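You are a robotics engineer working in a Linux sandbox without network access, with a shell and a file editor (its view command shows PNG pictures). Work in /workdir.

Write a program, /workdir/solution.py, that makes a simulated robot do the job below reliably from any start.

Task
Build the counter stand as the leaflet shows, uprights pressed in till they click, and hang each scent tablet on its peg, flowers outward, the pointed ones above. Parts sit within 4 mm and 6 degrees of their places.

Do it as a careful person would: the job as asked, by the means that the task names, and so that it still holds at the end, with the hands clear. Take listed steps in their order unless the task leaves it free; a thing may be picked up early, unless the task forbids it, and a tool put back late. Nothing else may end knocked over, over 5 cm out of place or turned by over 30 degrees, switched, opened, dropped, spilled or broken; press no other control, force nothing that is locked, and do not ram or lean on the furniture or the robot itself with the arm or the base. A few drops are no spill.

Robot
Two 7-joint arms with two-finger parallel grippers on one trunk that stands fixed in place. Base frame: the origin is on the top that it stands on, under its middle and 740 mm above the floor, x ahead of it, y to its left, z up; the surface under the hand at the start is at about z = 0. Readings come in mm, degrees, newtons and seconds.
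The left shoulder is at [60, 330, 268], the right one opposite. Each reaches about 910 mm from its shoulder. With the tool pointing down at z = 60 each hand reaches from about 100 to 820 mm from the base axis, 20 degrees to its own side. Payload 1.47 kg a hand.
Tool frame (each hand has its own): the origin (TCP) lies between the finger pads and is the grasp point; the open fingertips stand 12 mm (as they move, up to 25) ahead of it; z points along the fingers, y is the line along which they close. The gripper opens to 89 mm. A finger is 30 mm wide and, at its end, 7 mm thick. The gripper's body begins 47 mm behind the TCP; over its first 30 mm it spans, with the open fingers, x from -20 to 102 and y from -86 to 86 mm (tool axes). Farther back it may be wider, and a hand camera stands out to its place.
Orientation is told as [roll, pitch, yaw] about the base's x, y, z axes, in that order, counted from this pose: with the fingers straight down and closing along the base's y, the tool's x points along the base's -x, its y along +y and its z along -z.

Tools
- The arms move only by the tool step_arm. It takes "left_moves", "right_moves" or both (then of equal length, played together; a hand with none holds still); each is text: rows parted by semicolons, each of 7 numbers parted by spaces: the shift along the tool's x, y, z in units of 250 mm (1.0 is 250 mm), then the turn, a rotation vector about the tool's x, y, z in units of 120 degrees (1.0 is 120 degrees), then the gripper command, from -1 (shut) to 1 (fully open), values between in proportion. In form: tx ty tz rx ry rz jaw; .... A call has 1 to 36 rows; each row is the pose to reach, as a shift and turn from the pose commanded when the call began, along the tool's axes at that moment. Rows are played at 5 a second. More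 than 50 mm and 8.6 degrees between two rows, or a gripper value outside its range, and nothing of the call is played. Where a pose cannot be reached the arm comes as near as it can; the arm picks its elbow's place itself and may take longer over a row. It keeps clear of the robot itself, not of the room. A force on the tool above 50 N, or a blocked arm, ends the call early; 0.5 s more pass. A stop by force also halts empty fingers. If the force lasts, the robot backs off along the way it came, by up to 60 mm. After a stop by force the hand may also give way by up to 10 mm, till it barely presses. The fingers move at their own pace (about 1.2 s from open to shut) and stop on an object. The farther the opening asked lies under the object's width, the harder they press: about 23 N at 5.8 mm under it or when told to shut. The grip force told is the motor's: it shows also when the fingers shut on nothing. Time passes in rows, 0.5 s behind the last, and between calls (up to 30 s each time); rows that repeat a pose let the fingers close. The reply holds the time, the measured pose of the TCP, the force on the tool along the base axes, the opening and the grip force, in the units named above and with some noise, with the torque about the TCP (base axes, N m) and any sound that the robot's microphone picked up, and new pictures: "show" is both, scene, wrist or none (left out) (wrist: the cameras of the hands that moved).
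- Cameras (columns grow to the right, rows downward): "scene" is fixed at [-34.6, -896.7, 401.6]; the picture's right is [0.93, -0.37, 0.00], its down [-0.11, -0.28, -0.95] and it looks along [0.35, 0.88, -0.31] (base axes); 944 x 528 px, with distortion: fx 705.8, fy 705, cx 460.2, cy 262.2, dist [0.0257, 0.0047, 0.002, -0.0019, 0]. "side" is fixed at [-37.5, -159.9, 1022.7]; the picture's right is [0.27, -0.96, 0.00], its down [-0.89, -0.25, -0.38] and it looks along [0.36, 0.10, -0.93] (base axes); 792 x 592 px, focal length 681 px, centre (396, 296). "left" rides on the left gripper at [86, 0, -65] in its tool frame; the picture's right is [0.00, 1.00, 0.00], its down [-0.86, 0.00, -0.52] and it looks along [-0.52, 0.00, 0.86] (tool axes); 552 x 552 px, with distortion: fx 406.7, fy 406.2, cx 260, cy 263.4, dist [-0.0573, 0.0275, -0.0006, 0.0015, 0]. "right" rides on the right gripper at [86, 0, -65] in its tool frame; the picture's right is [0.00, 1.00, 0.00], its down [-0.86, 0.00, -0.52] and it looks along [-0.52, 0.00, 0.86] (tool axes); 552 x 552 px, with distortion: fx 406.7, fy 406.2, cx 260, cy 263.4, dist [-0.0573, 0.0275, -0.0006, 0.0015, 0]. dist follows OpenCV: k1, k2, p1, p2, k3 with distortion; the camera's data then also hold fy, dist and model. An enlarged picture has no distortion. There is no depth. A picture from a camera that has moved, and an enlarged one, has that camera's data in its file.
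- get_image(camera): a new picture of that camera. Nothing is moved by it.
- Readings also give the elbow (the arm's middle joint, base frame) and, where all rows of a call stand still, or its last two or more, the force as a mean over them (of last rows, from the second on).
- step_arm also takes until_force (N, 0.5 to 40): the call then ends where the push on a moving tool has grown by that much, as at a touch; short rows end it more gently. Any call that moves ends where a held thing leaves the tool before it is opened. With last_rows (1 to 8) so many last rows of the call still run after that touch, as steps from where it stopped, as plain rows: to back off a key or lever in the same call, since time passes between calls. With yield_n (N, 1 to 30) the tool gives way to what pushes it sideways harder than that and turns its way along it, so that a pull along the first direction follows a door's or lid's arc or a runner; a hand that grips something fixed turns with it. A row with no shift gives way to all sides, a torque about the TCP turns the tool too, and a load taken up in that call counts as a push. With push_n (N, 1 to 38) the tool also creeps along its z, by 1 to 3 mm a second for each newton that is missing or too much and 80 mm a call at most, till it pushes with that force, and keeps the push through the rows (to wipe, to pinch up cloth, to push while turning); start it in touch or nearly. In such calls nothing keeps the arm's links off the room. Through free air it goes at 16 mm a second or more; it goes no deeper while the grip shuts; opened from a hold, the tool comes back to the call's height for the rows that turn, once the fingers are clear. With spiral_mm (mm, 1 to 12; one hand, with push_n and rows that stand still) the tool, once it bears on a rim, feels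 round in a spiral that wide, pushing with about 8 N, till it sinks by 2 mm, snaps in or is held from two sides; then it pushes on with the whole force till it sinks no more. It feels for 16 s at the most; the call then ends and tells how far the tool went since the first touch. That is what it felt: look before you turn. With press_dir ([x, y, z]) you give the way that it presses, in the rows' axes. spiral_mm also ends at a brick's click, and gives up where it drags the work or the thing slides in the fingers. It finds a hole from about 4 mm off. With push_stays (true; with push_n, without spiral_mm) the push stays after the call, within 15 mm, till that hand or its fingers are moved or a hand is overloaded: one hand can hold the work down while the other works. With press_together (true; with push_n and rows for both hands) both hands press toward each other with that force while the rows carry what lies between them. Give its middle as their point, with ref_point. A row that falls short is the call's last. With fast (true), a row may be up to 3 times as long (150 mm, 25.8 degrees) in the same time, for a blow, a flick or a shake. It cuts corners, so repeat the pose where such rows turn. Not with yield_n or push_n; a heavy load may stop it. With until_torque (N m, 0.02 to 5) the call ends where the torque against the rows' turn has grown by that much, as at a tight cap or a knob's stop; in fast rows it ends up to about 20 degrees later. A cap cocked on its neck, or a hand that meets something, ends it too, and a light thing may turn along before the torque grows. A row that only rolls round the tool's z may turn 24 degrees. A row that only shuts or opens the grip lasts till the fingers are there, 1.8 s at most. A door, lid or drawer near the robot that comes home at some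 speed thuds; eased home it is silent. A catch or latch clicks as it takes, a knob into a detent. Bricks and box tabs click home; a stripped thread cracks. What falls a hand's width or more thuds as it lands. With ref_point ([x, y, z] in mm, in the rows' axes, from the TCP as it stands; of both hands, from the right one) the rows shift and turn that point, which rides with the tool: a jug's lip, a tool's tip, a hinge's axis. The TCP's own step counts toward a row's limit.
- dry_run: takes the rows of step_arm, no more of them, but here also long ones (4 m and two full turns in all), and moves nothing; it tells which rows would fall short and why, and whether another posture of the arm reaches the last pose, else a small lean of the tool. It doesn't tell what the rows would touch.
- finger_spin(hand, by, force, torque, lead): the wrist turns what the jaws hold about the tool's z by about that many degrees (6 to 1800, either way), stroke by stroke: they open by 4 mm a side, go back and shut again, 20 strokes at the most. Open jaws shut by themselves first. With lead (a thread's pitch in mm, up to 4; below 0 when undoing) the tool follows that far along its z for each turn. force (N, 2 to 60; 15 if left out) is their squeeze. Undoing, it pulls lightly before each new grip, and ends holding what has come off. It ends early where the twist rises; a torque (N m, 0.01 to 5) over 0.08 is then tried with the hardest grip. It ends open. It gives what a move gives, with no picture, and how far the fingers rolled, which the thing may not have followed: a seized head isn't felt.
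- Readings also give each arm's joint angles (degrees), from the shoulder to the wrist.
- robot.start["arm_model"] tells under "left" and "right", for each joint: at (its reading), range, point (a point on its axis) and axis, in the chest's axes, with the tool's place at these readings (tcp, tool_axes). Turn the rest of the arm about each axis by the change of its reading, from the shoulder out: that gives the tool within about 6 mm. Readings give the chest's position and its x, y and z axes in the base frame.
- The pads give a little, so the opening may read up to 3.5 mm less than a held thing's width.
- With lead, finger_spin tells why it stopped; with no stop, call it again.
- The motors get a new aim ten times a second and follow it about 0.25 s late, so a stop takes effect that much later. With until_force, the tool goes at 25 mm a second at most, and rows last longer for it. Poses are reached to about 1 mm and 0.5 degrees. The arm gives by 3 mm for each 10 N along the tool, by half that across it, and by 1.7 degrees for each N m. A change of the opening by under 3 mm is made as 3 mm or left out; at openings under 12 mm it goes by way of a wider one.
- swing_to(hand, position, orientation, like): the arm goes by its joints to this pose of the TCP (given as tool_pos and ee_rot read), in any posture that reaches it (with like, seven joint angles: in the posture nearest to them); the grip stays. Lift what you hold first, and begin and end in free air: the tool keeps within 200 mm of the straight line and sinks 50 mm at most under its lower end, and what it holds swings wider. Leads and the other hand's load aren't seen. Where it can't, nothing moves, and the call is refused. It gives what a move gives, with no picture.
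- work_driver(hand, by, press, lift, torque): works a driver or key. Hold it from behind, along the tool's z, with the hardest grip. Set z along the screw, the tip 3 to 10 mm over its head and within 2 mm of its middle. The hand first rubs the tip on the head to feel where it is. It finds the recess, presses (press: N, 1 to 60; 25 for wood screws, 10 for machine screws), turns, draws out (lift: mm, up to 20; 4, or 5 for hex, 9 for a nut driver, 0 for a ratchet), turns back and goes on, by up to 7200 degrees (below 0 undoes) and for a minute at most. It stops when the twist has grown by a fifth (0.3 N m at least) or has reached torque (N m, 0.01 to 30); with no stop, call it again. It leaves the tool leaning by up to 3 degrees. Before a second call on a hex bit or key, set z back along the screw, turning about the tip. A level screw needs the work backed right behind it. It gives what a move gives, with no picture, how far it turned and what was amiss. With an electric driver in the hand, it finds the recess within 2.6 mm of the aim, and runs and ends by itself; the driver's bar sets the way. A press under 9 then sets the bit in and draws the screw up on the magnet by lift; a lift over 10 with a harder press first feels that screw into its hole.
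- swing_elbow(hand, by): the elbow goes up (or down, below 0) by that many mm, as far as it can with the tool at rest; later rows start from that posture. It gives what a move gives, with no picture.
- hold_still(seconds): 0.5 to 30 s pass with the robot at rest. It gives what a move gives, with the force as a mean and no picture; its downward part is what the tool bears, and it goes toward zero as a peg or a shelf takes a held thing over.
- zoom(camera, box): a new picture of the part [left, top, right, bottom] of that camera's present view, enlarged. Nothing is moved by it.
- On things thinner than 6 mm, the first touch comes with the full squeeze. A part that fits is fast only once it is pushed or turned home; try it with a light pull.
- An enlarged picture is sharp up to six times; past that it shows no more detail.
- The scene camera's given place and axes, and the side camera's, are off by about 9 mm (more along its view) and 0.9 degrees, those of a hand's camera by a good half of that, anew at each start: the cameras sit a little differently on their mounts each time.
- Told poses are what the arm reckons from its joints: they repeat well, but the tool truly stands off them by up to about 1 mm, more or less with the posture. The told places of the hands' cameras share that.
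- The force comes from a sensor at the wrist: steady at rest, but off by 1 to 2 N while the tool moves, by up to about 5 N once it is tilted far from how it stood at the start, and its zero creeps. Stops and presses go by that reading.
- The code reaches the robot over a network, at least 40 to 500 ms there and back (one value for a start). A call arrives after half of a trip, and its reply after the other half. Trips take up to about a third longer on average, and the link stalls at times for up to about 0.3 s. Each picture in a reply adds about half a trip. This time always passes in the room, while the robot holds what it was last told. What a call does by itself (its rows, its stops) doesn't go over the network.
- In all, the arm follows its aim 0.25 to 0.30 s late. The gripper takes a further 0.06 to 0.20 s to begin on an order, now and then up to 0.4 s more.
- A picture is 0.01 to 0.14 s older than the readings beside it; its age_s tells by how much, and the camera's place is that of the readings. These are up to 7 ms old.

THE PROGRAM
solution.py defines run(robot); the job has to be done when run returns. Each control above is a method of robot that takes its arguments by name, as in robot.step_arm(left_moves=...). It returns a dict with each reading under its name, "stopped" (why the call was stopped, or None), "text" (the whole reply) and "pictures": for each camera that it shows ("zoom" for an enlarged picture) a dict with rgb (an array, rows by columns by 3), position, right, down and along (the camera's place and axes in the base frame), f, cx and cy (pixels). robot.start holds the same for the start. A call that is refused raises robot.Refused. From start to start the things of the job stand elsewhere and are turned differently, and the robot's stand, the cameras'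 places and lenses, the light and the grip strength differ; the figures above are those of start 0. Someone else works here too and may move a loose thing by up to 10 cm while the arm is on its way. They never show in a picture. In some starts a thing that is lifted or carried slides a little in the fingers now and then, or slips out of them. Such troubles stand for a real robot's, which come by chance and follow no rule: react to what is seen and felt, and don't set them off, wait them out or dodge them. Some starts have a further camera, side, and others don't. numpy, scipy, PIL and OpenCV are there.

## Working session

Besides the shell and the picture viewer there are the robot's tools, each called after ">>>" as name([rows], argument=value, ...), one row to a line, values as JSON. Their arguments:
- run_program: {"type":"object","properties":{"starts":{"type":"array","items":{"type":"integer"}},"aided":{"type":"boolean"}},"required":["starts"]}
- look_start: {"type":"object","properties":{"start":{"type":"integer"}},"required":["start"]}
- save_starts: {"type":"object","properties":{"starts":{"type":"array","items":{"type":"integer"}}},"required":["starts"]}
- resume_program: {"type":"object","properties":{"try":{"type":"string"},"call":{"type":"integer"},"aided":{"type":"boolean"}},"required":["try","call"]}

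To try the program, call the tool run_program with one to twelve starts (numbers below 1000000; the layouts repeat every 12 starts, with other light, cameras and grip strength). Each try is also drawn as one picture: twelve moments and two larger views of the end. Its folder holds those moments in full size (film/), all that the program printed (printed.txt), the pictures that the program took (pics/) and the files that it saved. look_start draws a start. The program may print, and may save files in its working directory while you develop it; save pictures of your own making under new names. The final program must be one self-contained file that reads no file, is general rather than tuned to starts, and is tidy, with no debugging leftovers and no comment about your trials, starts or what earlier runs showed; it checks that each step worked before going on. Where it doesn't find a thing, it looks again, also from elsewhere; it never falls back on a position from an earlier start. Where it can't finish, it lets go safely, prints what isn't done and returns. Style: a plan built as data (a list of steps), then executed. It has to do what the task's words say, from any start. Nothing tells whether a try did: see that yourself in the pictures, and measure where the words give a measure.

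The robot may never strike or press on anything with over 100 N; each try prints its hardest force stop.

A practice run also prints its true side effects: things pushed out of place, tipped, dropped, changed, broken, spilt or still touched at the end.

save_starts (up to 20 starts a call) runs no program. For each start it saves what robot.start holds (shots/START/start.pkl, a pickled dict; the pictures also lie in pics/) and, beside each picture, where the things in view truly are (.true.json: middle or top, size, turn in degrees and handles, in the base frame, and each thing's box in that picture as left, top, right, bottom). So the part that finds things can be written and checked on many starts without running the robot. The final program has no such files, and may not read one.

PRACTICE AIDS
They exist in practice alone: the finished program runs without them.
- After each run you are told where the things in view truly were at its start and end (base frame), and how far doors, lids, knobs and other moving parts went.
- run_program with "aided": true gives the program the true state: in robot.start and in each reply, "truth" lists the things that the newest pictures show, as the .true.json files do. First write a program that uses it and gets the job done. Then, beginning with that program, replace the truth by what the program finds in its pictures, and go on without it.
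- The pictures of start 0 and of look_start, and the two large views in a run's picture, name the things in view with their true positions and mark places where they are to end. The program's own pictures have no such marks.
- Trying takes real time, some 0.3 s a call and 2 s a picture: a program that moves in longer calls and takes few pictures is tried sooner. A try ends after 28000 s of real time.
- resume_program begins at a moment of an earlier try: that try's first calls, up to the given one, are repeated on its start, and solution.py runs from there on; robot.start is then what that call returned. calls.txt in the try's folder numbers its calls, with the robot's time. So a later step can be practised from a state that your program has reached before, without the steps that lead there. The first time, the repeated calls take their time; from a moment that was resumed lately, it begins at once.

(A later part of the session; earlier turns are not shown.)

```bash
cd /workdir; cat src/01_geometry.py src/02_shapes.py
```

```text
"""Builds the counter stand and hangs the scent tablets on it.

Every part has a small edge model that is fitted to the hand cameras' pictures:
where it stands, how it sits in the fingers, and where it has come to rest. Arm
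moves are simulated against these models before they are played. The job itself
is the list PLAN at the end of the file. Lengths are in mm, angles in degrees,
and poses are 4 x 4 matrices in the robot's base frame.
"""
import contextlib
import copy
import functools
import itertools
from dataclasses import dataclass, field

import cv2
import numpy as np
from scipy.optimize import least_squares
from scipy.sparse.csgraph import dijkstra
from scipy.spatial.transform import Rotation

X, Y, Z = np.eye(3)
HANDS = ("left", "right")


# ---------------------------------------------------------------- geometry

def move_by(x=0.0, y=0.0, z=0.0):
    pose = np.eye(4)
    pose[:3, 3] = x, y, z
    return pose


def turn(rotvec, about=(0, 0, 0)):
    """A turn by a rotation vector in degrees, about a point."""
    pose = np.eye(4)
    pose[:3, :3] = cv2.Rodrigues(np.radians(np.asarray(rotvec, float)))[0]
    pose[:3, 3] = about - pose[:3, :3] @ about
    return pose


def placed(x, y, z, yaw):
    return move_by(x, y, z) @ turn(yaw * Z)


def shifted(pose, shift):
    """The pose moved along the base axes."""
    return move_by(*shift) @ pose


def frame(origin, x_axis, z_axis):
    z_axis = unit(z_axis)
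    y_axis = unit(np.cross(z_axis, x_axis))
    pose = move_by(*origin)
    pose[:3, :3] = np.column_stack([np.cross(y_axis, z_axis), y_axis, z_axis])
    return pose


def inv(pose):
    out = np.eye(4)
    out[:3, :3] = pose[:3, :3].T
    out[:3, 3] = -pose[:3, :3].T @ pose[:3, 3]
    return out


def carry(pose, points):
    return np.asarray(points, float) @ pose[:3, :3].T + pose[:3, 3]


def unit(v):
    v = np.asarray(v, float)
    return v / np.maximum(np.linalg.norm(v, axis=-1, keepdims=True), 1e-9)


def norm(v):
    return float(np.linalg.norm(v))


def rotvec_of(pose):
    return Rotation.from_matrix(pose[:3, :3]).as_rotvec(degrees=True)


def yaw_of(pose):
    return float(np.degrees(np.arctan2(pose[1, 0], pose[0, 0])))


def angle_between(a, b):
    return float(np.degrees(np.arccos(np.clip(unit(a) @ unit(b), -1, 1))))


def ramp(value, low, high):
    """0 at low, 1 at high, linear between them."""
    return np.clip((value - low) / (high - low), 0, 1)


FINGERS_DOWN = np.diag([-1.0, 1.0, -1.0])


def tool_pose(position, angles):
    pose = move_by(*position)
    pose[:3, :3] = Rotation.from_euler("xyz", angles, degrees=True).as_matrix() @ FINGERS_DOWN
    return pose


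def tool_angles(pose):
    return Rotation.from_matrix(pose[:3, :3] @ FINGERS_DOWN).as_euler("xyz", degrees=True)


class Solids:
    """A set of rounded boxes: for each its pose, its core's half sizes and the rounding."""

    def __init__(self, poses=(), halves=(), radii=()):
        self.poses = np.reshape(poses, (-1, 4, 4)).astype(float)
        self.halves = np.reshape(halves, (-1, 3)).astype(float)
        self.radii = np.reshape(radii, -1).astype(float)

    @staticmethod
    def box(low, high, radius=0.0):
        low, high = np.minimum(low, high), np.maximum(low, high)
        return Solids(move_by(*(low + high) / 2), np.maximum((high - low) / 2 - radius, 0), radius)

    @staticmethod
    def rod(a, b, radius):
        a, b = np.asarray(a, float), np.asarray(b, float)
        side = X if abs(unit(b - a)[0]) < 0.9 else Y
        return Solids(frame((a + b) / 2, side, b - a), (0, 0, norm(b - a) / 2), radius)

    @staticmethod
    def join(sets):
        sets = [Solids(), *sets]
        return Solids(*(np.concatenate([getattr(s, k) for s in sets])
                        for k in ("poses", "halves", "radii")))

    def at(self, pose):
        return Solids(pose @ self.poses, self.halves, self.radii)

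    def grown(self, by):
        return Solids(self.poses, self.halves, self.radii + by)

    def local(self, points):
        """The points in each box's own axes: boxes x points x 3."""
        return (points[None] - self.poses[:, None, :3, 3]) @ self.poses[:, :3, :3]

    def gap(self, balls):
        """The least distance from any of the balls (x, y, z, radius) to any of the boxes."""
        if not len(self.radii) or not len(balls):
            return np.inf
        low, high = balls[:, :3].min(0), balls[:, :3].max(0)
        extent = (np.abs(self.poses[:, :3, :3]) @ self.halves[..., None])[..., 0]
        apart = np.abs(self.poses[:, :3, 3] - (low + high) / 2) - extent - (high - low) / 2
        near = np.linalg.norm(np.maximum(apart, 0), axis=1) - self.radii < balls[:, 3].max() + 40
        if not near.any():
            return 40.0
        some = Solids(self.poses[near], self.halves[near], self.radii[near])
        out = np.maximum(np.abs(some.local(balls[:, :3])) - some.halves[:, None], 0)
        distance = np.sqrt(np.einsum("bpk,bpk->bp", out, out))
        return min(float((distance - some.radii[:, None] - balls[:, 3]).min()), 40.0)

    def hides(self, points, eye, rounding=1.0, margin=0.0):
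        """Which points lie behind a box as seen from the eye."""
        if not len(self.radii) or not len(points):
            return np.zeros(len(points), bool)
        half = np.maximum(self.halves + rounding * self.radii[:, None] + margin, 0)[:, None]
        start = self.local(points)
        way = self.local(eye[None]) - start
        way = np.where(np.abs(way) < 1e-9, 1e-9, way)
        a, b = (-half - start) / way, (half - start) / way
        enter, leave = np.minimum(a, b).max(-1), np.maximum(a, b).min(-1)
        return ((enter < leave) & (leave > 0) & (enter < 1)).any(0)

    def balls(self, largest=20.0):
        """Balls that fill the boxes."""
        out = []
        for pose, half, radius in zip(self.poses, self.halves, self.radii):
            size = half + radius
            r = max(min(size.min(), largest), radius)
            axes = [np.linspace(r - s, s - r, int(np.ceil(2 * (s - r) / max(1.3 * r, 7))) + 1)
                    if s > r + 0.3 else [0.0] for s in size]
            centres = carry(pose, list(itertools.product(*axes)))
            out.append(np.column_stack([centres, np.full(len(centres), r)]))
        return np.vstack(out)


def carry_balls(pose, balls):
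    return np.column_stack([carry(pose, balls[:, :3]), balls[:, 3]])


# ---------------------------------------------------------------- what the parts look like

BASE_TOP = 24.0
SOCKET_X = 138.0                          # the uprights stand this far from the middle
ROW_Y = {"lower": -12.0, "upper": 42.0}   # the rails' lines on the base
RAIL_Z = {"lower": 102.0, "upper": 186.0}  # the uprights' shoulders, which carry the rails
RAIL_WIDTH, RAIL_HEIGHT = 18.0, 22.0
PEG_XS = (-92.25, -30.75, 30.75, 92.25)
PEG_Z, PEG_TIP = 8.5, 35.0                # above the rail's foot, ahead of its middle
FOOT_TENON, TOP_TENON = 16.0, 20.0
TABLET_WIDTH, TABLET_HEIGHT, EYELET_Z = 42.0, 62.0, 49.0
HANG_AHEAD, HANG_DROP = 18.0, 3.0         # a hanging tablet's eyelet: ahead of the rail, under the peg
SIGN_HEIGHT, SLOT_DEPTH = 50.0, 12.0
SAMPLE_STEP = 1.5


def circle(radius, x=0.0, y=0.0, start=0.0, end=360.0, count=24):
    a = np.radians(np.linspace(start, end, count, endpoint=end - start < 360))
    return np.column_stack([x + radius * np.cos(a), y + radius * np.sin(a)])


def oblong(length, width, corner=0.0):
    signs = ((1, 1), (-1, 1), (-1, -1), (1, -1))
    return np.vstack([circle(corner, sx * (length / 2 - corner), sy * (width / 2 - corner),
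                             90 * k, 90 * k + 90, 4 if corner else 1)
                      for k, (sx, sy) in enumerate(signs)])


class Shape:
    """Points on a part's edges, each with its tangent and the normals of the two faces there."""
    SHARP, SMOOTH, MARK = range(3)

    def __init__(self, solids, colour, centre):
        self.solids, self.colour, self.centre = Solids.join(solids), colour, np.array(centre, float)
        self.vectors = np.zeros((0, 4, 3))
        self.kinds = np.zeros(0, int)
        self.tinted = np.zeros(0, bool)

    def balls(self):
        return self.solids.balls()

    def line(self, pose, a, b, first, second, kind, tinted=True):
        a, b = np.asarray(a, float), np.asarray(b, float)
        count = max(1, round(norm(b - a) / SAMPLE_STEP))
        rows = np.empty((count, 4, 3))
        rows[:, 0] = carry(pose, a + np.outer((np.arange(count) + 0.5) / count, b - a))
        rows[:, 1:] = unit([b - a, first, second]) @ pose[:3, :3].T
        self.vectors = np.concatenate([self.vectors, rows])
        self.kinds = np.append(self.kinds, np.full(count, kind))
        self.tinted = np.append(self.tinted, np.full(count, tinted))

    def prism(self, outline, low, high, pose=np.eye(4), top_only=False):
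        after = np.roll(outline, -1, 0)
        sides = unit(np.cross(np.c_[after - outline, np.zeros(len(outline))], Z))
        for a, b, side, before in zip(outline, after, sides, np.roll(sides, 1, 0)):
            self.line(pose, (*a, high), (*b, high), Z, side, self.SHARP)
            if not top_only:
                self.line(pose, (*a, low), (*b, low), -Z, side, self.SHARP)
                kind = self.SHARP if angle_between(side, before) > 32 else self.SMOOTH
                self.line(pose, (*a, low), (*a, high), before, side, kind)
        return self

    def opening(self, outline, z, pose=np.eye(4)):
        """The rim of a hole or mark in a face that looks along the pose's z."""
        for a, b in zip(outline, np.roll(outline, -1, 0)):
            self.line(pose, (*a, z), (*b, z), Z, np.cross(Z, (*(b - a), 0)), self.MARK)
        return self

    def lathe(self, profile, pose=np.eye(4), tinted=True, facets=24):
        """A turned part; the profile lists radius and height from the foot up."""
        def out(k, normal):
            a = 2 * np.pi * k / facets
            return np.array([normal[0] * np.cos(a), normal[0] * np.sin(a), normal[1]])
        profile = np.array(profile, float)
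        normals = [unit((b[1] - a[1], a[0] - b[0])) for a, b in zip(profile, profile[1:])]
        for k, (i, normal) in itertools.product(range(facets), enumerate(normals)):
            if normal[0] > 0.1:
                self.line(pose, out(k, profile[i]), out(k, profile[i + 1]),
                          out(k - 0.5, normal), out(k + 0.5, normal), self.SMOOTH, tinted)
            below = normals[i - 1]
            if i and below[0] * normal[1] - below[1] * normal[0] > 0:
                kind = self.SHARP if below @ normal < 0.5 else self.SMOOTH
                self.line(pose, out(k, profile[i]), out(k + 1, profile[i]),
                          out(k + 0.5, below), out(k + 0.5, normal), kind, tinted)
        return self


FACING_FRONT = turn(90 * X)   # an outline's y becomes z, and its face looks along -y


def slab_shape(length, width, height, corner, colour, top_only=False):
    solid = Solids.box((-length / 2, -width / 2, 0), (length / 2, width / 2, height))
    shape = Shape([solid], colour, (0, 0, height / 2))
    return shape.prism(oblong(length, width, corner), 0, height, top_only=top_only)


def base_shape():
    shape = slab_shape(310, 120, BASE_TOP, 5, "white", top_only=True)
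    for x, y in itertools.product((-SOCKET_X, SOCKET_X), ROW_Y.values()):
        shape.opening(circle(5.6, x, y), BASE_TOP)
    return shape


@functools.cache
def upright_shape(length):
    neck = length - TOP_TENON
    solids = [Solids.rod((0, 0, 5), (0, 0, 20), 5), Solids.rod((0, 0, 22), (0, 0, neck - 6), 8),
              Solids.rod((0, 0, neck - 4), (0, 0, length - 4), 4)]
    return Shape(solids, "brown", (0, 0, length / 2)).lathe(
        [(0, 0), (3.5, 0), (5, 2), (5, FOOT_TENON), (8, FOOT_TENON), (8, neck), (4, neck),
         (4, length - 4), (2, length), (0, length)])


@functools.cache
def rail_shape(slotted):
    shape = slab_shape(300, RAIL_WIDTH, RAIL_HEIGHT, 2, "brown" if slotted else "wood")
    for x in (-SOCKET_X, SOCKET_X):
        shape.opening(circle(4.5, x), RAIL_HEIGHT).opening(circle(4.5, x), 0, turn(180 * X))
    for x in PEG_XS:
        shape.lathe([(2.25, 9), (2.25, 30), (3.2, 32), (1.2, PEG_TIP), (0, PEG_TIP)],
                    move_by(x, 0, PEG_Z) @ FACING_FRONT, tinted=False, facets=16)
        peg = Solids.rod((x, -9, PEG_Z), (x, 3 - PEG_TIP, PEG_Z), 3)
        shape.solids = Solids.join([shape.solids, peg])
    return shape.opening(oblong(121, 7), RAIL_HEIGHT) if slotted else shape


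@functools.cache
def tablet_shape(pointed, colour):
    top = ([(21, 39), (3, 62), (-3, 62), (-21, 39)] if pointed
           else circle(21, 0, 41, 0, 180, 13))
    shoulder = 10 if pointed else 16
    solids = [Solids.box((-21, -5, 0), (21, 5, 41 if pointed else 47)),
              Solids.box((-shoulder, -5, 39), (shoulder, 5, 53 if pointed else 55)),
              Solids.box((-5, -5, 50), (5, 5, 61))]
    shape = Shape(solids, colour, (0, 0, TABLET_HEIGHT / 2))
    shape.prism(np.vstack([[(-21, 0), (21, 0)], top]), -5, 5, FACING_FRONT)
    shape.opening(circle(7.5, 0, EYELET_Z), 5.2, FACING_FRONT)
    shape.opening(circle(5.5, 0, EYELET_Z), 5.2, FACING_FRONT)
    return shape.opening(circle(5.5, 0, EYELET_Z), 5, turn(180 * Z) @ FACING_FRONT)


def sign_shape():
    return slab_shape(120, 6, SIGN_HEIGHT, 0, "forest")


def leaflet_shape():
    lean = move_by(0, 0, 4) @ turn(-30 * X)
    board = Solids.box((-210, 0, 0), (210, 30, 300)).at(lean)
    shape = Shape([board], "white", carry(lean, 150 * Z))
    return shape.prism(oblong(420, 300) + (0, 150), -2, 0, lean @ FACING_FRONT, top_only=True)


# ---------------------------------------------------------------- the hand

CAMERA_MOUNT = frame((86, 0, -65), Y, (-0.5175, 0, 0.8557))
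FULL_OPENING = 88.7


def fingertip(width):
    """How far the fingertips stand ahead of the TCP at this opening."""
    return np.sqrt(55 ** 2 - (width / 2 - 9) ** 2) - 29.7


def finger_solids(width):
    tip, solids = fingertip(width), []
    for side in (-1, 1):
        y = side * width / 2
        knuckle, elbow = (0, y + side * 10, tip - 43), (0, y + side * 43, tip - 69 - width / 9)
        solids += [Solids.box((-15.5, y, tip - 14), (15.5, y + side * 7, tip)),
                   Solids.box((-15.5, y, tip - 42), (15.5, y + side * 13.5, tip - 11)),
                   Solids.rod(knuckle + 7 * X, knuckle - 7 * X, 7.5),
                   Solids.rod(knuckle, elbow, 8), Solids.rod(elbow, (0, side * 48, -72 - width / 6), 8)]
        solids += [Solids.rod(knuckle + x * X, (x, side * 20, -60), 7) for x in (-7, 7)]
    return Solids.join(solids)


def fingertips_shape():
    """The outline of the fully open fingertips as the hand's camera sees it, in the tool's axes."""
    shape = Shape([], "white", (0, 0, 0))
    for side in (-1, 1):
        pad, back = 44.4 * side, 51.7 * side
        for a, b, seen, unseen in (((-12, pad, 9.9), (10, pad, 9.9), -side * Y, Z),
                                   ((-14.7, pad, -6), (-14.7, pad, 7), -side * Y, -X),
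                                   ((15, 46 * side, 9.5), (15, 50.5 * side, 9.5), X, Z),
                                   ((15, back, -4), (15, back, 8.5), X, side * Y)):
            shape.line(np.eye(4), a, b, seen, unseen, Shape.SHARP, tinted=False)
    return shape


HAND_BODY = Solids.join([
    Solids.box((-23, -53, -75), (29, 53, -47), 9), Solids.box((-30, -53, -115), (33, 53, -62), 16),
    Solids.box((-36, -50, -155), (36, 50, -100), 24), Solids.rod((0, 0, -150), (0, 0, -255), 39),
    Solids.box((-59, -22, -120), (-33, 22, -81), 7),
    Solids.rod((40, 0, -120), (85, 0, -93), 7), Solids.box((74, -15, -100), (112, 15, -64), 10)])
```

```bash
cd /workdir; cat src/03_vision.py
```

```text
# ---------------------------------------------------------------- pictures

ORIENTATIONS = 8
EDGE_NOISE, EDGE_BIAS = 2.0, 1.0   # in pixels

# Each colour as lit and as shaded, and how far it may stray: the logarithms of red over
# green, green over blue and brightness, all relative to the wooden top.
COLOURS = {
    "wood": ((-0.01, -0.06, 0.3), (0.05, 0.06, -0.4), 0.07),
    "white": ((-0.19, -0.36, 0.65), (-0.17, -0.32, 0.05), 0.08),
    "brown": ((0.05, -0.18, -0.65), (0.2, 0.08, -1.25), 0.11),
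    "forest": ((-0.38, -0.3, -0.3), (-0.17, -0.06, -0.8), 0.11),
    "yellow": ((-0.12, 0.42, 0.3), (0.0, 0.72, -0.6), 0.15),
    "green": ((-0.56, 0.06, 0.15), (-0.34, 0.18, -0.7), 0.13),
    "blue": ((-0.62, -0.61, 0.25), (-0.36, -0.49, -0.5), 0.12),
    "purple": ((0.0, -0.77, 0.3), (0.04, -0.65, -0.5), 0.12),
    "pink": ((0.29, -0.51, 0.3), (0.34, -0.35, -0.6), 0.13),
}


class Lens:
    """What has been learnt about one hand's camera: its mounting error and its colours."""

    def __init__(self):
        self.error = np.zeros(6)
        self.table = None


class View:
    """One picture with its camera, and the fingers that show in it."""

    def __init__(self, picture, lens, width, tool=None):
        self.lens = lens
        self.focal = np.array([picture["f"], picture.get("fy", picture["f"])], float)
        self.middle = np.array([picture["cx"], picture["cy"]], float)
        self.dist = np.array(picture.get("dist", np.zeros(5)), float)
        self.told = frame(picture["position"], picture["right"], picture["along"])
        self.tool = self.told @ inv(CAMERA_MOUNT) if tool is None else tool
        self.fingers = finger_solids(width).at(self.tool)
        self.smooth = cv2.GaussianBlur(np.ascontiguousarray(picture["rgb"], np.float32), (0, 0), 0.8)
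        self.size = np.array(self.smooth.shape[1::-1])
        self.noise = max(float(np.percentile(self.gradient()[1], 35)), 0.003)
        self.cache = {}

    def camera(self, error=None):
        error = self.lens.error if error is None else error
        return self.told @ move_by(*error[:3]) @ turn(error[3:])

    @property
    def eye(self):
        return self.camera()[:3, 3]

    def project(self, points, error=None):
        q = carry(inv(self.camera(error)), points)
        depth = np.maximum(q[..., 2], 1.0)
        x, y = np.clip(q[..., 0] / depth, -1.5, 1.5), np.clip(q[..., 1] / depth, -1.5, 1.5)
        k1, k2, p1, p2, k3 = self.dist
        r2 = x * x + y * y
        gain = 1 + r2 * (k1 + r2 * (k2 + r2 * k3))
        bent = np.stack([x * gain + 2 * p1 * x * y + p2 * (r2 + 2 * x * x),
                         y * gain + p1 * (r2 + 2 * y * y) + 2 * p2 * x * y], -1)
        return bent * self.focal + self.middle

    def on_level(self, pixels, z):
        """Where the rays through these pixels meet the level z."""
        matrix = np.array([[self.focal[0], 0, self.middle[0]], [0, self.focal[1], self.middle[1]], Z])
        flat = cv2.undistortPoints(np.reshape(pixels, (-1, 1, 2)).astype(float), matrix, self.dist)
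        rays = np.c_[flat[:, 0], np.ones(len(flat))] @ self.camera()[:3, :3].T
        return self.eye + rays * ((z - self.eye[2]) / np.minimum(rays[:, 2], -1e-3))[:, None]

    def inside(self, pixels, border=3):
        return ((pixels >= border) & (pixels <= self.size - 1 - border)).all(-1)

    def sample(self, image, pixels):
        pixels = pixels.astype(np.float32)
        return cv2.remap(image, pixels[..., 0], pixels[..., 1], cv2.INTER_LINEAR,
                         borderMode=cv2.BORDER_REPLICATE)

    def cached(self, key, make):
        if key not in self.cache:
            self.cache[key] = make()
        return self.cache[key]

    def gradient(self):
        """The colour gradient's direction, and its strength relative to brightness."""
        gx, gy = (cv2.Sobel(self.smooth, cv2.CV_32F, *order) / 8 for order in ((1, 0), (0, 1)))
        xx, yy, xy = (gx * gx).sum(-1), (gy * gy).sum(-1), (gx * gy).sum(-1)
        strength = np.sqrt((xx + yy + np.hypot(xx - yy, 2 * xy)) / 2)
        return np.arctan2(2 * xy, xx - yy) / 2, strength / (self.smooth.mean(-1) + 60)

    def edge_distances(self):
        """For faint and for clear edges of each orientation, the distance to the nearest one."""
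        def make():
            angle, strength = self.gradient()
            grid = np.dstack(np.meshgrid(*map(np.arange, self.size)))
            across = np.dstack([np.cos(angle), np.sin(angle)])
            ridge = ((strength >= self.sample(strength, grid + across))
                     & (strength >= self.sample(strength, grid - across)))
            maps = np.empty((2, ORIENTATIONS, *strength.shape), np.uint8)
            for k in range(ORIENTATIONS):
                aligned = ridge & (np.abs(np.cos(angle - k * np.pi / ORIENTATIONS)) > 0.94)
                for level, floor in enumerate((3 * self.noise, 3 * self.noise + 0.025)):
                    blank = (~(aligned & (strength > floor))).astype(np.uint8)
                    maps[level, k] = np.minimum(4 * cv2.distanceTransform(blank, cv2.DIST_L2, 3), 255)
            return maps
        return self.cached("distances", make)

    def likeness(self, colour):
        """How much each pixel looks like this colour, from 0 to 1."""
        def make():
            log = np.log((self.smooth + 4) / (self.lens.table + 4))
            mix = np.array([[1, 0, 1 / 3], [-1, 1, 1 / 3], [0, -1, 1 / 3]]) * (1, 1, 0.25)
            tones, strays = log @ mix.astype(np.float32), {}
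            for name, (lit, shaded, tolerance) in COLOURS.items():
                lit, shaded = (np.float32((1, 1, 0.25)) * np.float32(end) for end in (lit, shaded))
                along = np.clip((tones - lit) @ (shaded - lit) / norm(shaded - lit) ** 2, 0, 1)
                off = tones - lit - along[..., None] * (shaded - lit)
                strays[name] = np.sqrt(np.einsum("ijk,ijk->ij", off, off)) / tolerance
            least = np.min(list(strays.values()), 0)
            return {name: np.uint8(255 * ramp(stray, 1.9, 0.9) * ramp(stray - least, 0.5, 0))
                    for name, stray in strays.items()}
        return self.cached("likeness", make)[colour] / np.float32(255)

    def unmasked(self):
        """1 where the picture shows the room, 0 on the fingers."""
        def make():
            mask = np.ones(self.smooth.shape[:2], np.float32)
            corners = np.array(list(itertools.product((-1, 1), repeat=3)))
            for pose, half, radius in zip(self.fingers.poses, self.fingers.halves, self.fingers.radii):
                hull = cv2.convexHull(np.int32(self.project(carry(pose, corners * (half + radius + 2)))))
                cv2.fillConvexPoly(mask, hull, 0)
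            return mask
        return self.cached("unmasked", make)


def table_colour(views):
    """The wooden top's colour in these views: the middle one of their warm pixels."""
    pixels = np.vstack([view.smooth[:340:5, ::5].reshape(-1, 3) for view in views])
    warmth = np.log((pixels[:, 0] + 4) / (pixels[:, 2] + 4))
    usual = np.percentile(warmth, 65)
    return np.median(pixels[np.abs(warmth - usual) < 0.1], 0)


# ---------------------------------------------------------------- fitting a shape to pictures

@dataclass
class Edges:
    """The points of a shape's edges that one view shows."""
    view: View
    local: np.ndarray
    pixels: np.ndarray
    normals: np.ndarray
    outline: np.ndarray
    tinted: np.ndarray
    scale: float
    share: float


def visible_edges(shape, pose, view, others, most=320):
    eye = view.eye
    points, tangents, first, second = shape.vectors.transpose(1, 0, 2)
    toward = unit(carry(inv(pose), eye) - points)
    a, b = np.einsum("ij,ij->i", first, toward), np.einsum("ij,ij->i", second, toward)
    rim = (a > 0) != (b > 0)
    keep = np.select([shape.kinds == Shape.SHARP, shape.kinds == Shape.SMOOTH],
                     [(a > 0) | (b > 0), rim], a > 0.3)
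    index = np.flatnonzero(keep)
    index = index[~shape.solids.hides(points[index], carry(inv(pose), eye), 0.7, -0.7)]
    whole = max(len(index), 1)
    index = index[view.inside(view.project(carry(pose, points[index])), 5)]
    world = carry(pose, points[index])
    index = index[~(others.hides(world, eye, margin=0.4) | view.fingers.hides(world, eye, margin=0.8))]
    share = len(index) / whole
    pixels = view.project(carry(pose, points[index]))
    along = view.project(carry(pose, points[index] + 0.2 * tangents[index])) - pixels
    normals = unit(along[:, ::-1] * (1, -1))
    outward = np.where((shape.kinds[index] == Shape.MARK)[:, None], second[index], first[index] + second[index])
    out = view.project(carry(pose, points[index] + 0.2 * outward)) - pixels
    normals *= np.where(np.einsum("ij,ij->i", out, normals) < 0, -1, 1)[:, None]
    scale = view.focal[0] / norm(carry(pose, shape.centre) - eye)
    some = np.flatnonzero(np.linalg.norm(along, axis=1) > 0.04 * scale)
    cells = np.c_[pixels[some] // 2.5, np.round(normals[some] * 1.5)]
    some = some[np.sort(np.unique(cells, axis=0, return_index=True)[1])]
    if len(some) > most:
        some = some[np.linspace(0, len(some) - 1, most).astype(int)]
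    index = index[some]
    outline = rim[index] | (shape.kinds[index] == Shape.MARK)
    tinted = shape.tinted[index] & (shape.kinds[index] != Shape.MARK) & rim[index]
    return Edges(view, points[index], pixels[some], normals[some], outline, tinted, scale, share)


def find_edges(edges, reach):
    """For each point, how far out along its normal the picture's edge lies, and how clear it is."""
    view, step = edges.view, 0.5
    offsets = np.arange(-reach - 1.5, reach + 1.6, step)
    lines = edges.pixels[:, None] + offsets[:, None] * edges.normals[:, None]
    along = edges.normals[:, None, ::-1] * (1, -1)
    profile = sum(view.sample(view.smooth, lines + k * along) for k in (-1, 0, 1)) / 3
    slope = np.linalg.norm(profile[:, 2:] - profile[:, :-2], axis=-1) / (2 * step)
    slope = (slope[:, :-2] + 2 * slope[:, 1:-1] + slope[:, 2:]) / 4
    before, here, after = slope[:, :-2], slope[:, 1:-1], slope[:, 2:]
    offsets = offsets[3:-3]
    strength = here / (profile[:, 3:-3].mean(-1) + 60)
    clear = ramp(strength, 1.5 * view.noise, 4 * view.noise + 0.008)
    merit = ((here >= before) & (here > after)) * np.sqrt(here) * np.exp(-(offsets / reach) ** 2)
    rows, best = np.arange(len(here)), merit.argmax(1)
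    a, b, c = before[rows, best], here[rows, best], after[rows, best]
    offset = offsets[best] + step * np.clip((a - c) / np.minimum(2 * (a - 2 * b + c), -1e-6), -0.5, 0.5)
    return offset, clear[rows, best] * (merit[rows, best] > 0)


@dataclass
class Fit:
    """A fitted pose; score is the share of the outline that the pictures confirm."""
    pose: np.ndarray
    score: float = 0.0
    tint: float = 0.0
    share: float = 0.0
    matches: list = field(default_factory=list)

    @property
    def quality(self):
        return self.score * float(ramp(self.tint, 0.1, 0.45))


class Fitter:
    """Moves a shape from a guessed pose till its edges lie on those in the pictures.

    spread tells how far the guess may be off: three shifts and three turns, along
    and about the axes of pivot (by default the base axes, at the shape's centre).
    """

    def __init__(self, shape, guess, views, spread, others=Solids(), pivot=None):
        self.shape, self.guess, self.views, self.others = shape, guess, views, others
        self.spread = np.array(spread, float)
        self.pivot = move_by(*carry(guess, shape.centre)) if pivot is None else pivot

    def pose(self, x):
        return self.pivot @ move_by(*x[:3]) @ turn(x[3:]) @ inv(self.pivot) @ self.guess

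    def linearised(self, x, most):
        """Each view's edges at x, with the pixels' derivatives by the six parameters."""
        poses = [self.pose(x + 0.05 * step) for step in np.eye(6)]
        for view in self.views:
            edges = visible_edges(self.shape, self.pose(x), view, self.others, most)
            if len(edges.pixels) >= 8:
                moved = np.stack([view.project(carry(p, edges.local)) for p in poses], -1)
                yield edges, (moved - edges.pixels[..., None]) / 0.05

    def search(self, x):
        """A random search that narrows, round by round, about its best guesses."""
        random = np.random.default_rng(0)
        best, width = x[None], self.spread
        for round_ in range(6):
            seen = list(self.linearised(best[0], 140))
            if not seen:
                break
            count = 2500 if round_ == 0 else 700
            tries = best[random.integers(len(best), size=count)] + random.normal(size=(count, 6)) * width
            tries = np.vstack([best, np.clip(tries, -3 * self.spread, 3 * self.spread)])
            merit = sum(self.merit(edges, slopes, tries - best[0], width) for edges, slopes in seen)
            merit = merit / sum(len(edges.pixels) for edges, _ in seen)
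            merit -= 0.004 * ((tries / np.maximum(self.spread, 1e-6)) ** 2).sum(1)
            best, width = tries[np.argsort(-merit)[:24 if round_ < 3 else 6]], width * 0.45
        return best[0]

    def merit(self, edges, slopes, steps, width):
        view = edges.view
        wander = np.median(np.linalg.norm(slopes * width, axis=(1, 2)))
        blur = float(np.clip(0.25 * wander, 1.0, 12.0))
        pixels = edges.pixels + (steps @ slopes.reshape(-1, 6).T).reshape(len(steps), -1, 2)

        def flat(p):
            p = np.clip(p + 0.5, 0, view.size - 1).astype(np.int32)
            return p[..., 1] * view.size[0] + p[..., 0]
        angle = np.arctan2(edges.normals[:, 1], edges.normals[:, 0])
        bins = np.round(angle * ORIENTATIONS / np.pi).astype(int) % ORIENTATIONS
        index = flat(pixels) + bins * view.size.prod()
        falloff = np.exp(-0.5 * (np.arange(256) / 4 / blur) ** 2).astype(np.float32)
        faint, clear = view.edge_distances().reshape(2, -1)
        merit = (0.4 * falloff[faint[index]] + 0.6 * falloff[clear[index]]) @ np.where(edges.outline, 1, 0.6)
        if self.shape.colour != "wood":
            likeness = view.likeness(self.shape.colour).ravel()
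            step = edges.normals[edges.tinted] * max(1.5 * edges.scale, blur, 2.0)
            rim = pixels[:, edges.tinted]
            merit += 0.6 * (likeness[flat(rim - step)] - 0.6 * likeness[flat(rim + step)]).sum(1)
        return merit

    def refine(self, x):
        """Least squares on the edges found nearby; a seventh unknown lets the outline swell."""
        prior = np.diag(1 / np.maximum([*self.spread, EDGE_BIAS], 1e-3) ** 2)
        for reach in (4.0, 3.0, 2.0, 2.0):
            matches, rows = [], []
            for edges, slopes in self.linearised(x, 320):
                matches.append((edges, *find_edges(edges, reach)))
                rows.append(np.c_[np.einsum("pk,pkj->pj", edges.normals, slopes), edges.outline])
            if not matches:
                return Fit(self.pose(x))
            rows, (outline, offsets, clear) = np.vstack(rows), map(np.concatenate, zip(
                *((edges.outline, offset, clear) for edges, offset, clear in matches)))
            weights, step = clear * np.where(outline, 1, 0.5) / EDGE_NOISE ** 2, np.zeros(7)
            for _ in range(5):
                robust = weights / (1 + ((offsets - rows @ step) / (0.3 * reach)) ** 2) ** 2
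                step = np.linalg.solve(rows.T @ (rows * robust[:, None]) + prior,
                                       rows.T @ (robust * offsets) - prior[:, :6] @ x)
            x = x + step[:6]
        close = ramp(np.abs(offsets - rows @ step), 1.8, 0.8)
        seen = [edges for edges, _, _ in matches]
        return Fit(self.pose(x), float((clear * close)[outline].sum() / max(outline.sum(), 12)),
                   self.tint(seen), max(edges.share for edges in seen), matches)

    def tint(self, seen):
        """How well the colour just inside the outline agrees with the shape's."""
        values = [edges.view.sample(edges.view.likeness(self.shape.colour),
                                    (edges.pixels - edges.normals * max(2 * edges.scale, 2))[None])[0]
                  [edges.tinted] for edges in seen]
        return float(np.concatenate([*values, np.full(4, 0.4)]).mean())

    def run(self):
        return self.refine(self.search(np.zeros(6)))


def fit(shape, guess, views, spread, others=Solids(), pivot=None):
    return Fitter(shape, guess, views, spread, others, pivot).run()


UNCALIBRATED = (8, 8, 8, 0.5, 0.5, 2)


def fingertips_in(views):
    """The fit of the open fingertips, which alone stay sharp in the views' median."""
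    view = copy.copy(views[0])
    view.smooth, view.fingers, view.cache = np.median([view.smooth for view in views], 0), Solids(), {}
    return fit(fingertips_shape(), view.tool, [view], (2, 2, 2, 0, 0, 0))


def calibrate(lens, shape, pose, views, others):
    """Finds a camera's mounting error, and the shape's pose, from views of it from several sides.

    The fingertips, whose place is known, tell the camera's shift from its turn.
    """
    for spread in (UNCALIBRATED, (2, 2, 2, 0.3, 0.3, 0.4), (1, 1, 1, 0.2, 0.2, 0.2)):
        fits = [fit(shape, pose, [view], spread, others) for view in views]
        matches = [match for found in fits if found.score > 0.6 for match in found.matches]
        if len(matches) < 3:
            return None
        fingers = fingertips_in(views)
        own = fingers.matches if fingers.score > 0.75 and spread is not UNCALIBRATED else []

        def moved(x):
            return move_by(*x[6:9]) @ turn(x[9] * Z, pose[:3, 3]) @ pose

        def misses(x, at, edges, offset, clear):
            pixels = edges.view.project(carry(at, edges.local), x[:6])
            return clear * (np.einsum("ij,ij->i", pixels - edges.pixels, edges.normals) - offset)

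        def residuals(x):
            return np.concatenate([x[:6] / (3.5, 3.5, 8, 0.3, 0.3, 0.3), [moved(x)[2, 3] / (0.5 if own else 0.01)],
                                   *(misses(x, moved(x), *match) for match in matches),
                                   *(np.tile(misses(x, views[0].tool, *match), 20) for match in own)])
        x = np.r_[lens.error, np.zeros(4)]
        for loss in ("linear", "cauchy"):
            x = least_squares(residuals, x, loss=loss).x
        lens.error, pose = x[:6], moved(x)
    return pose
```

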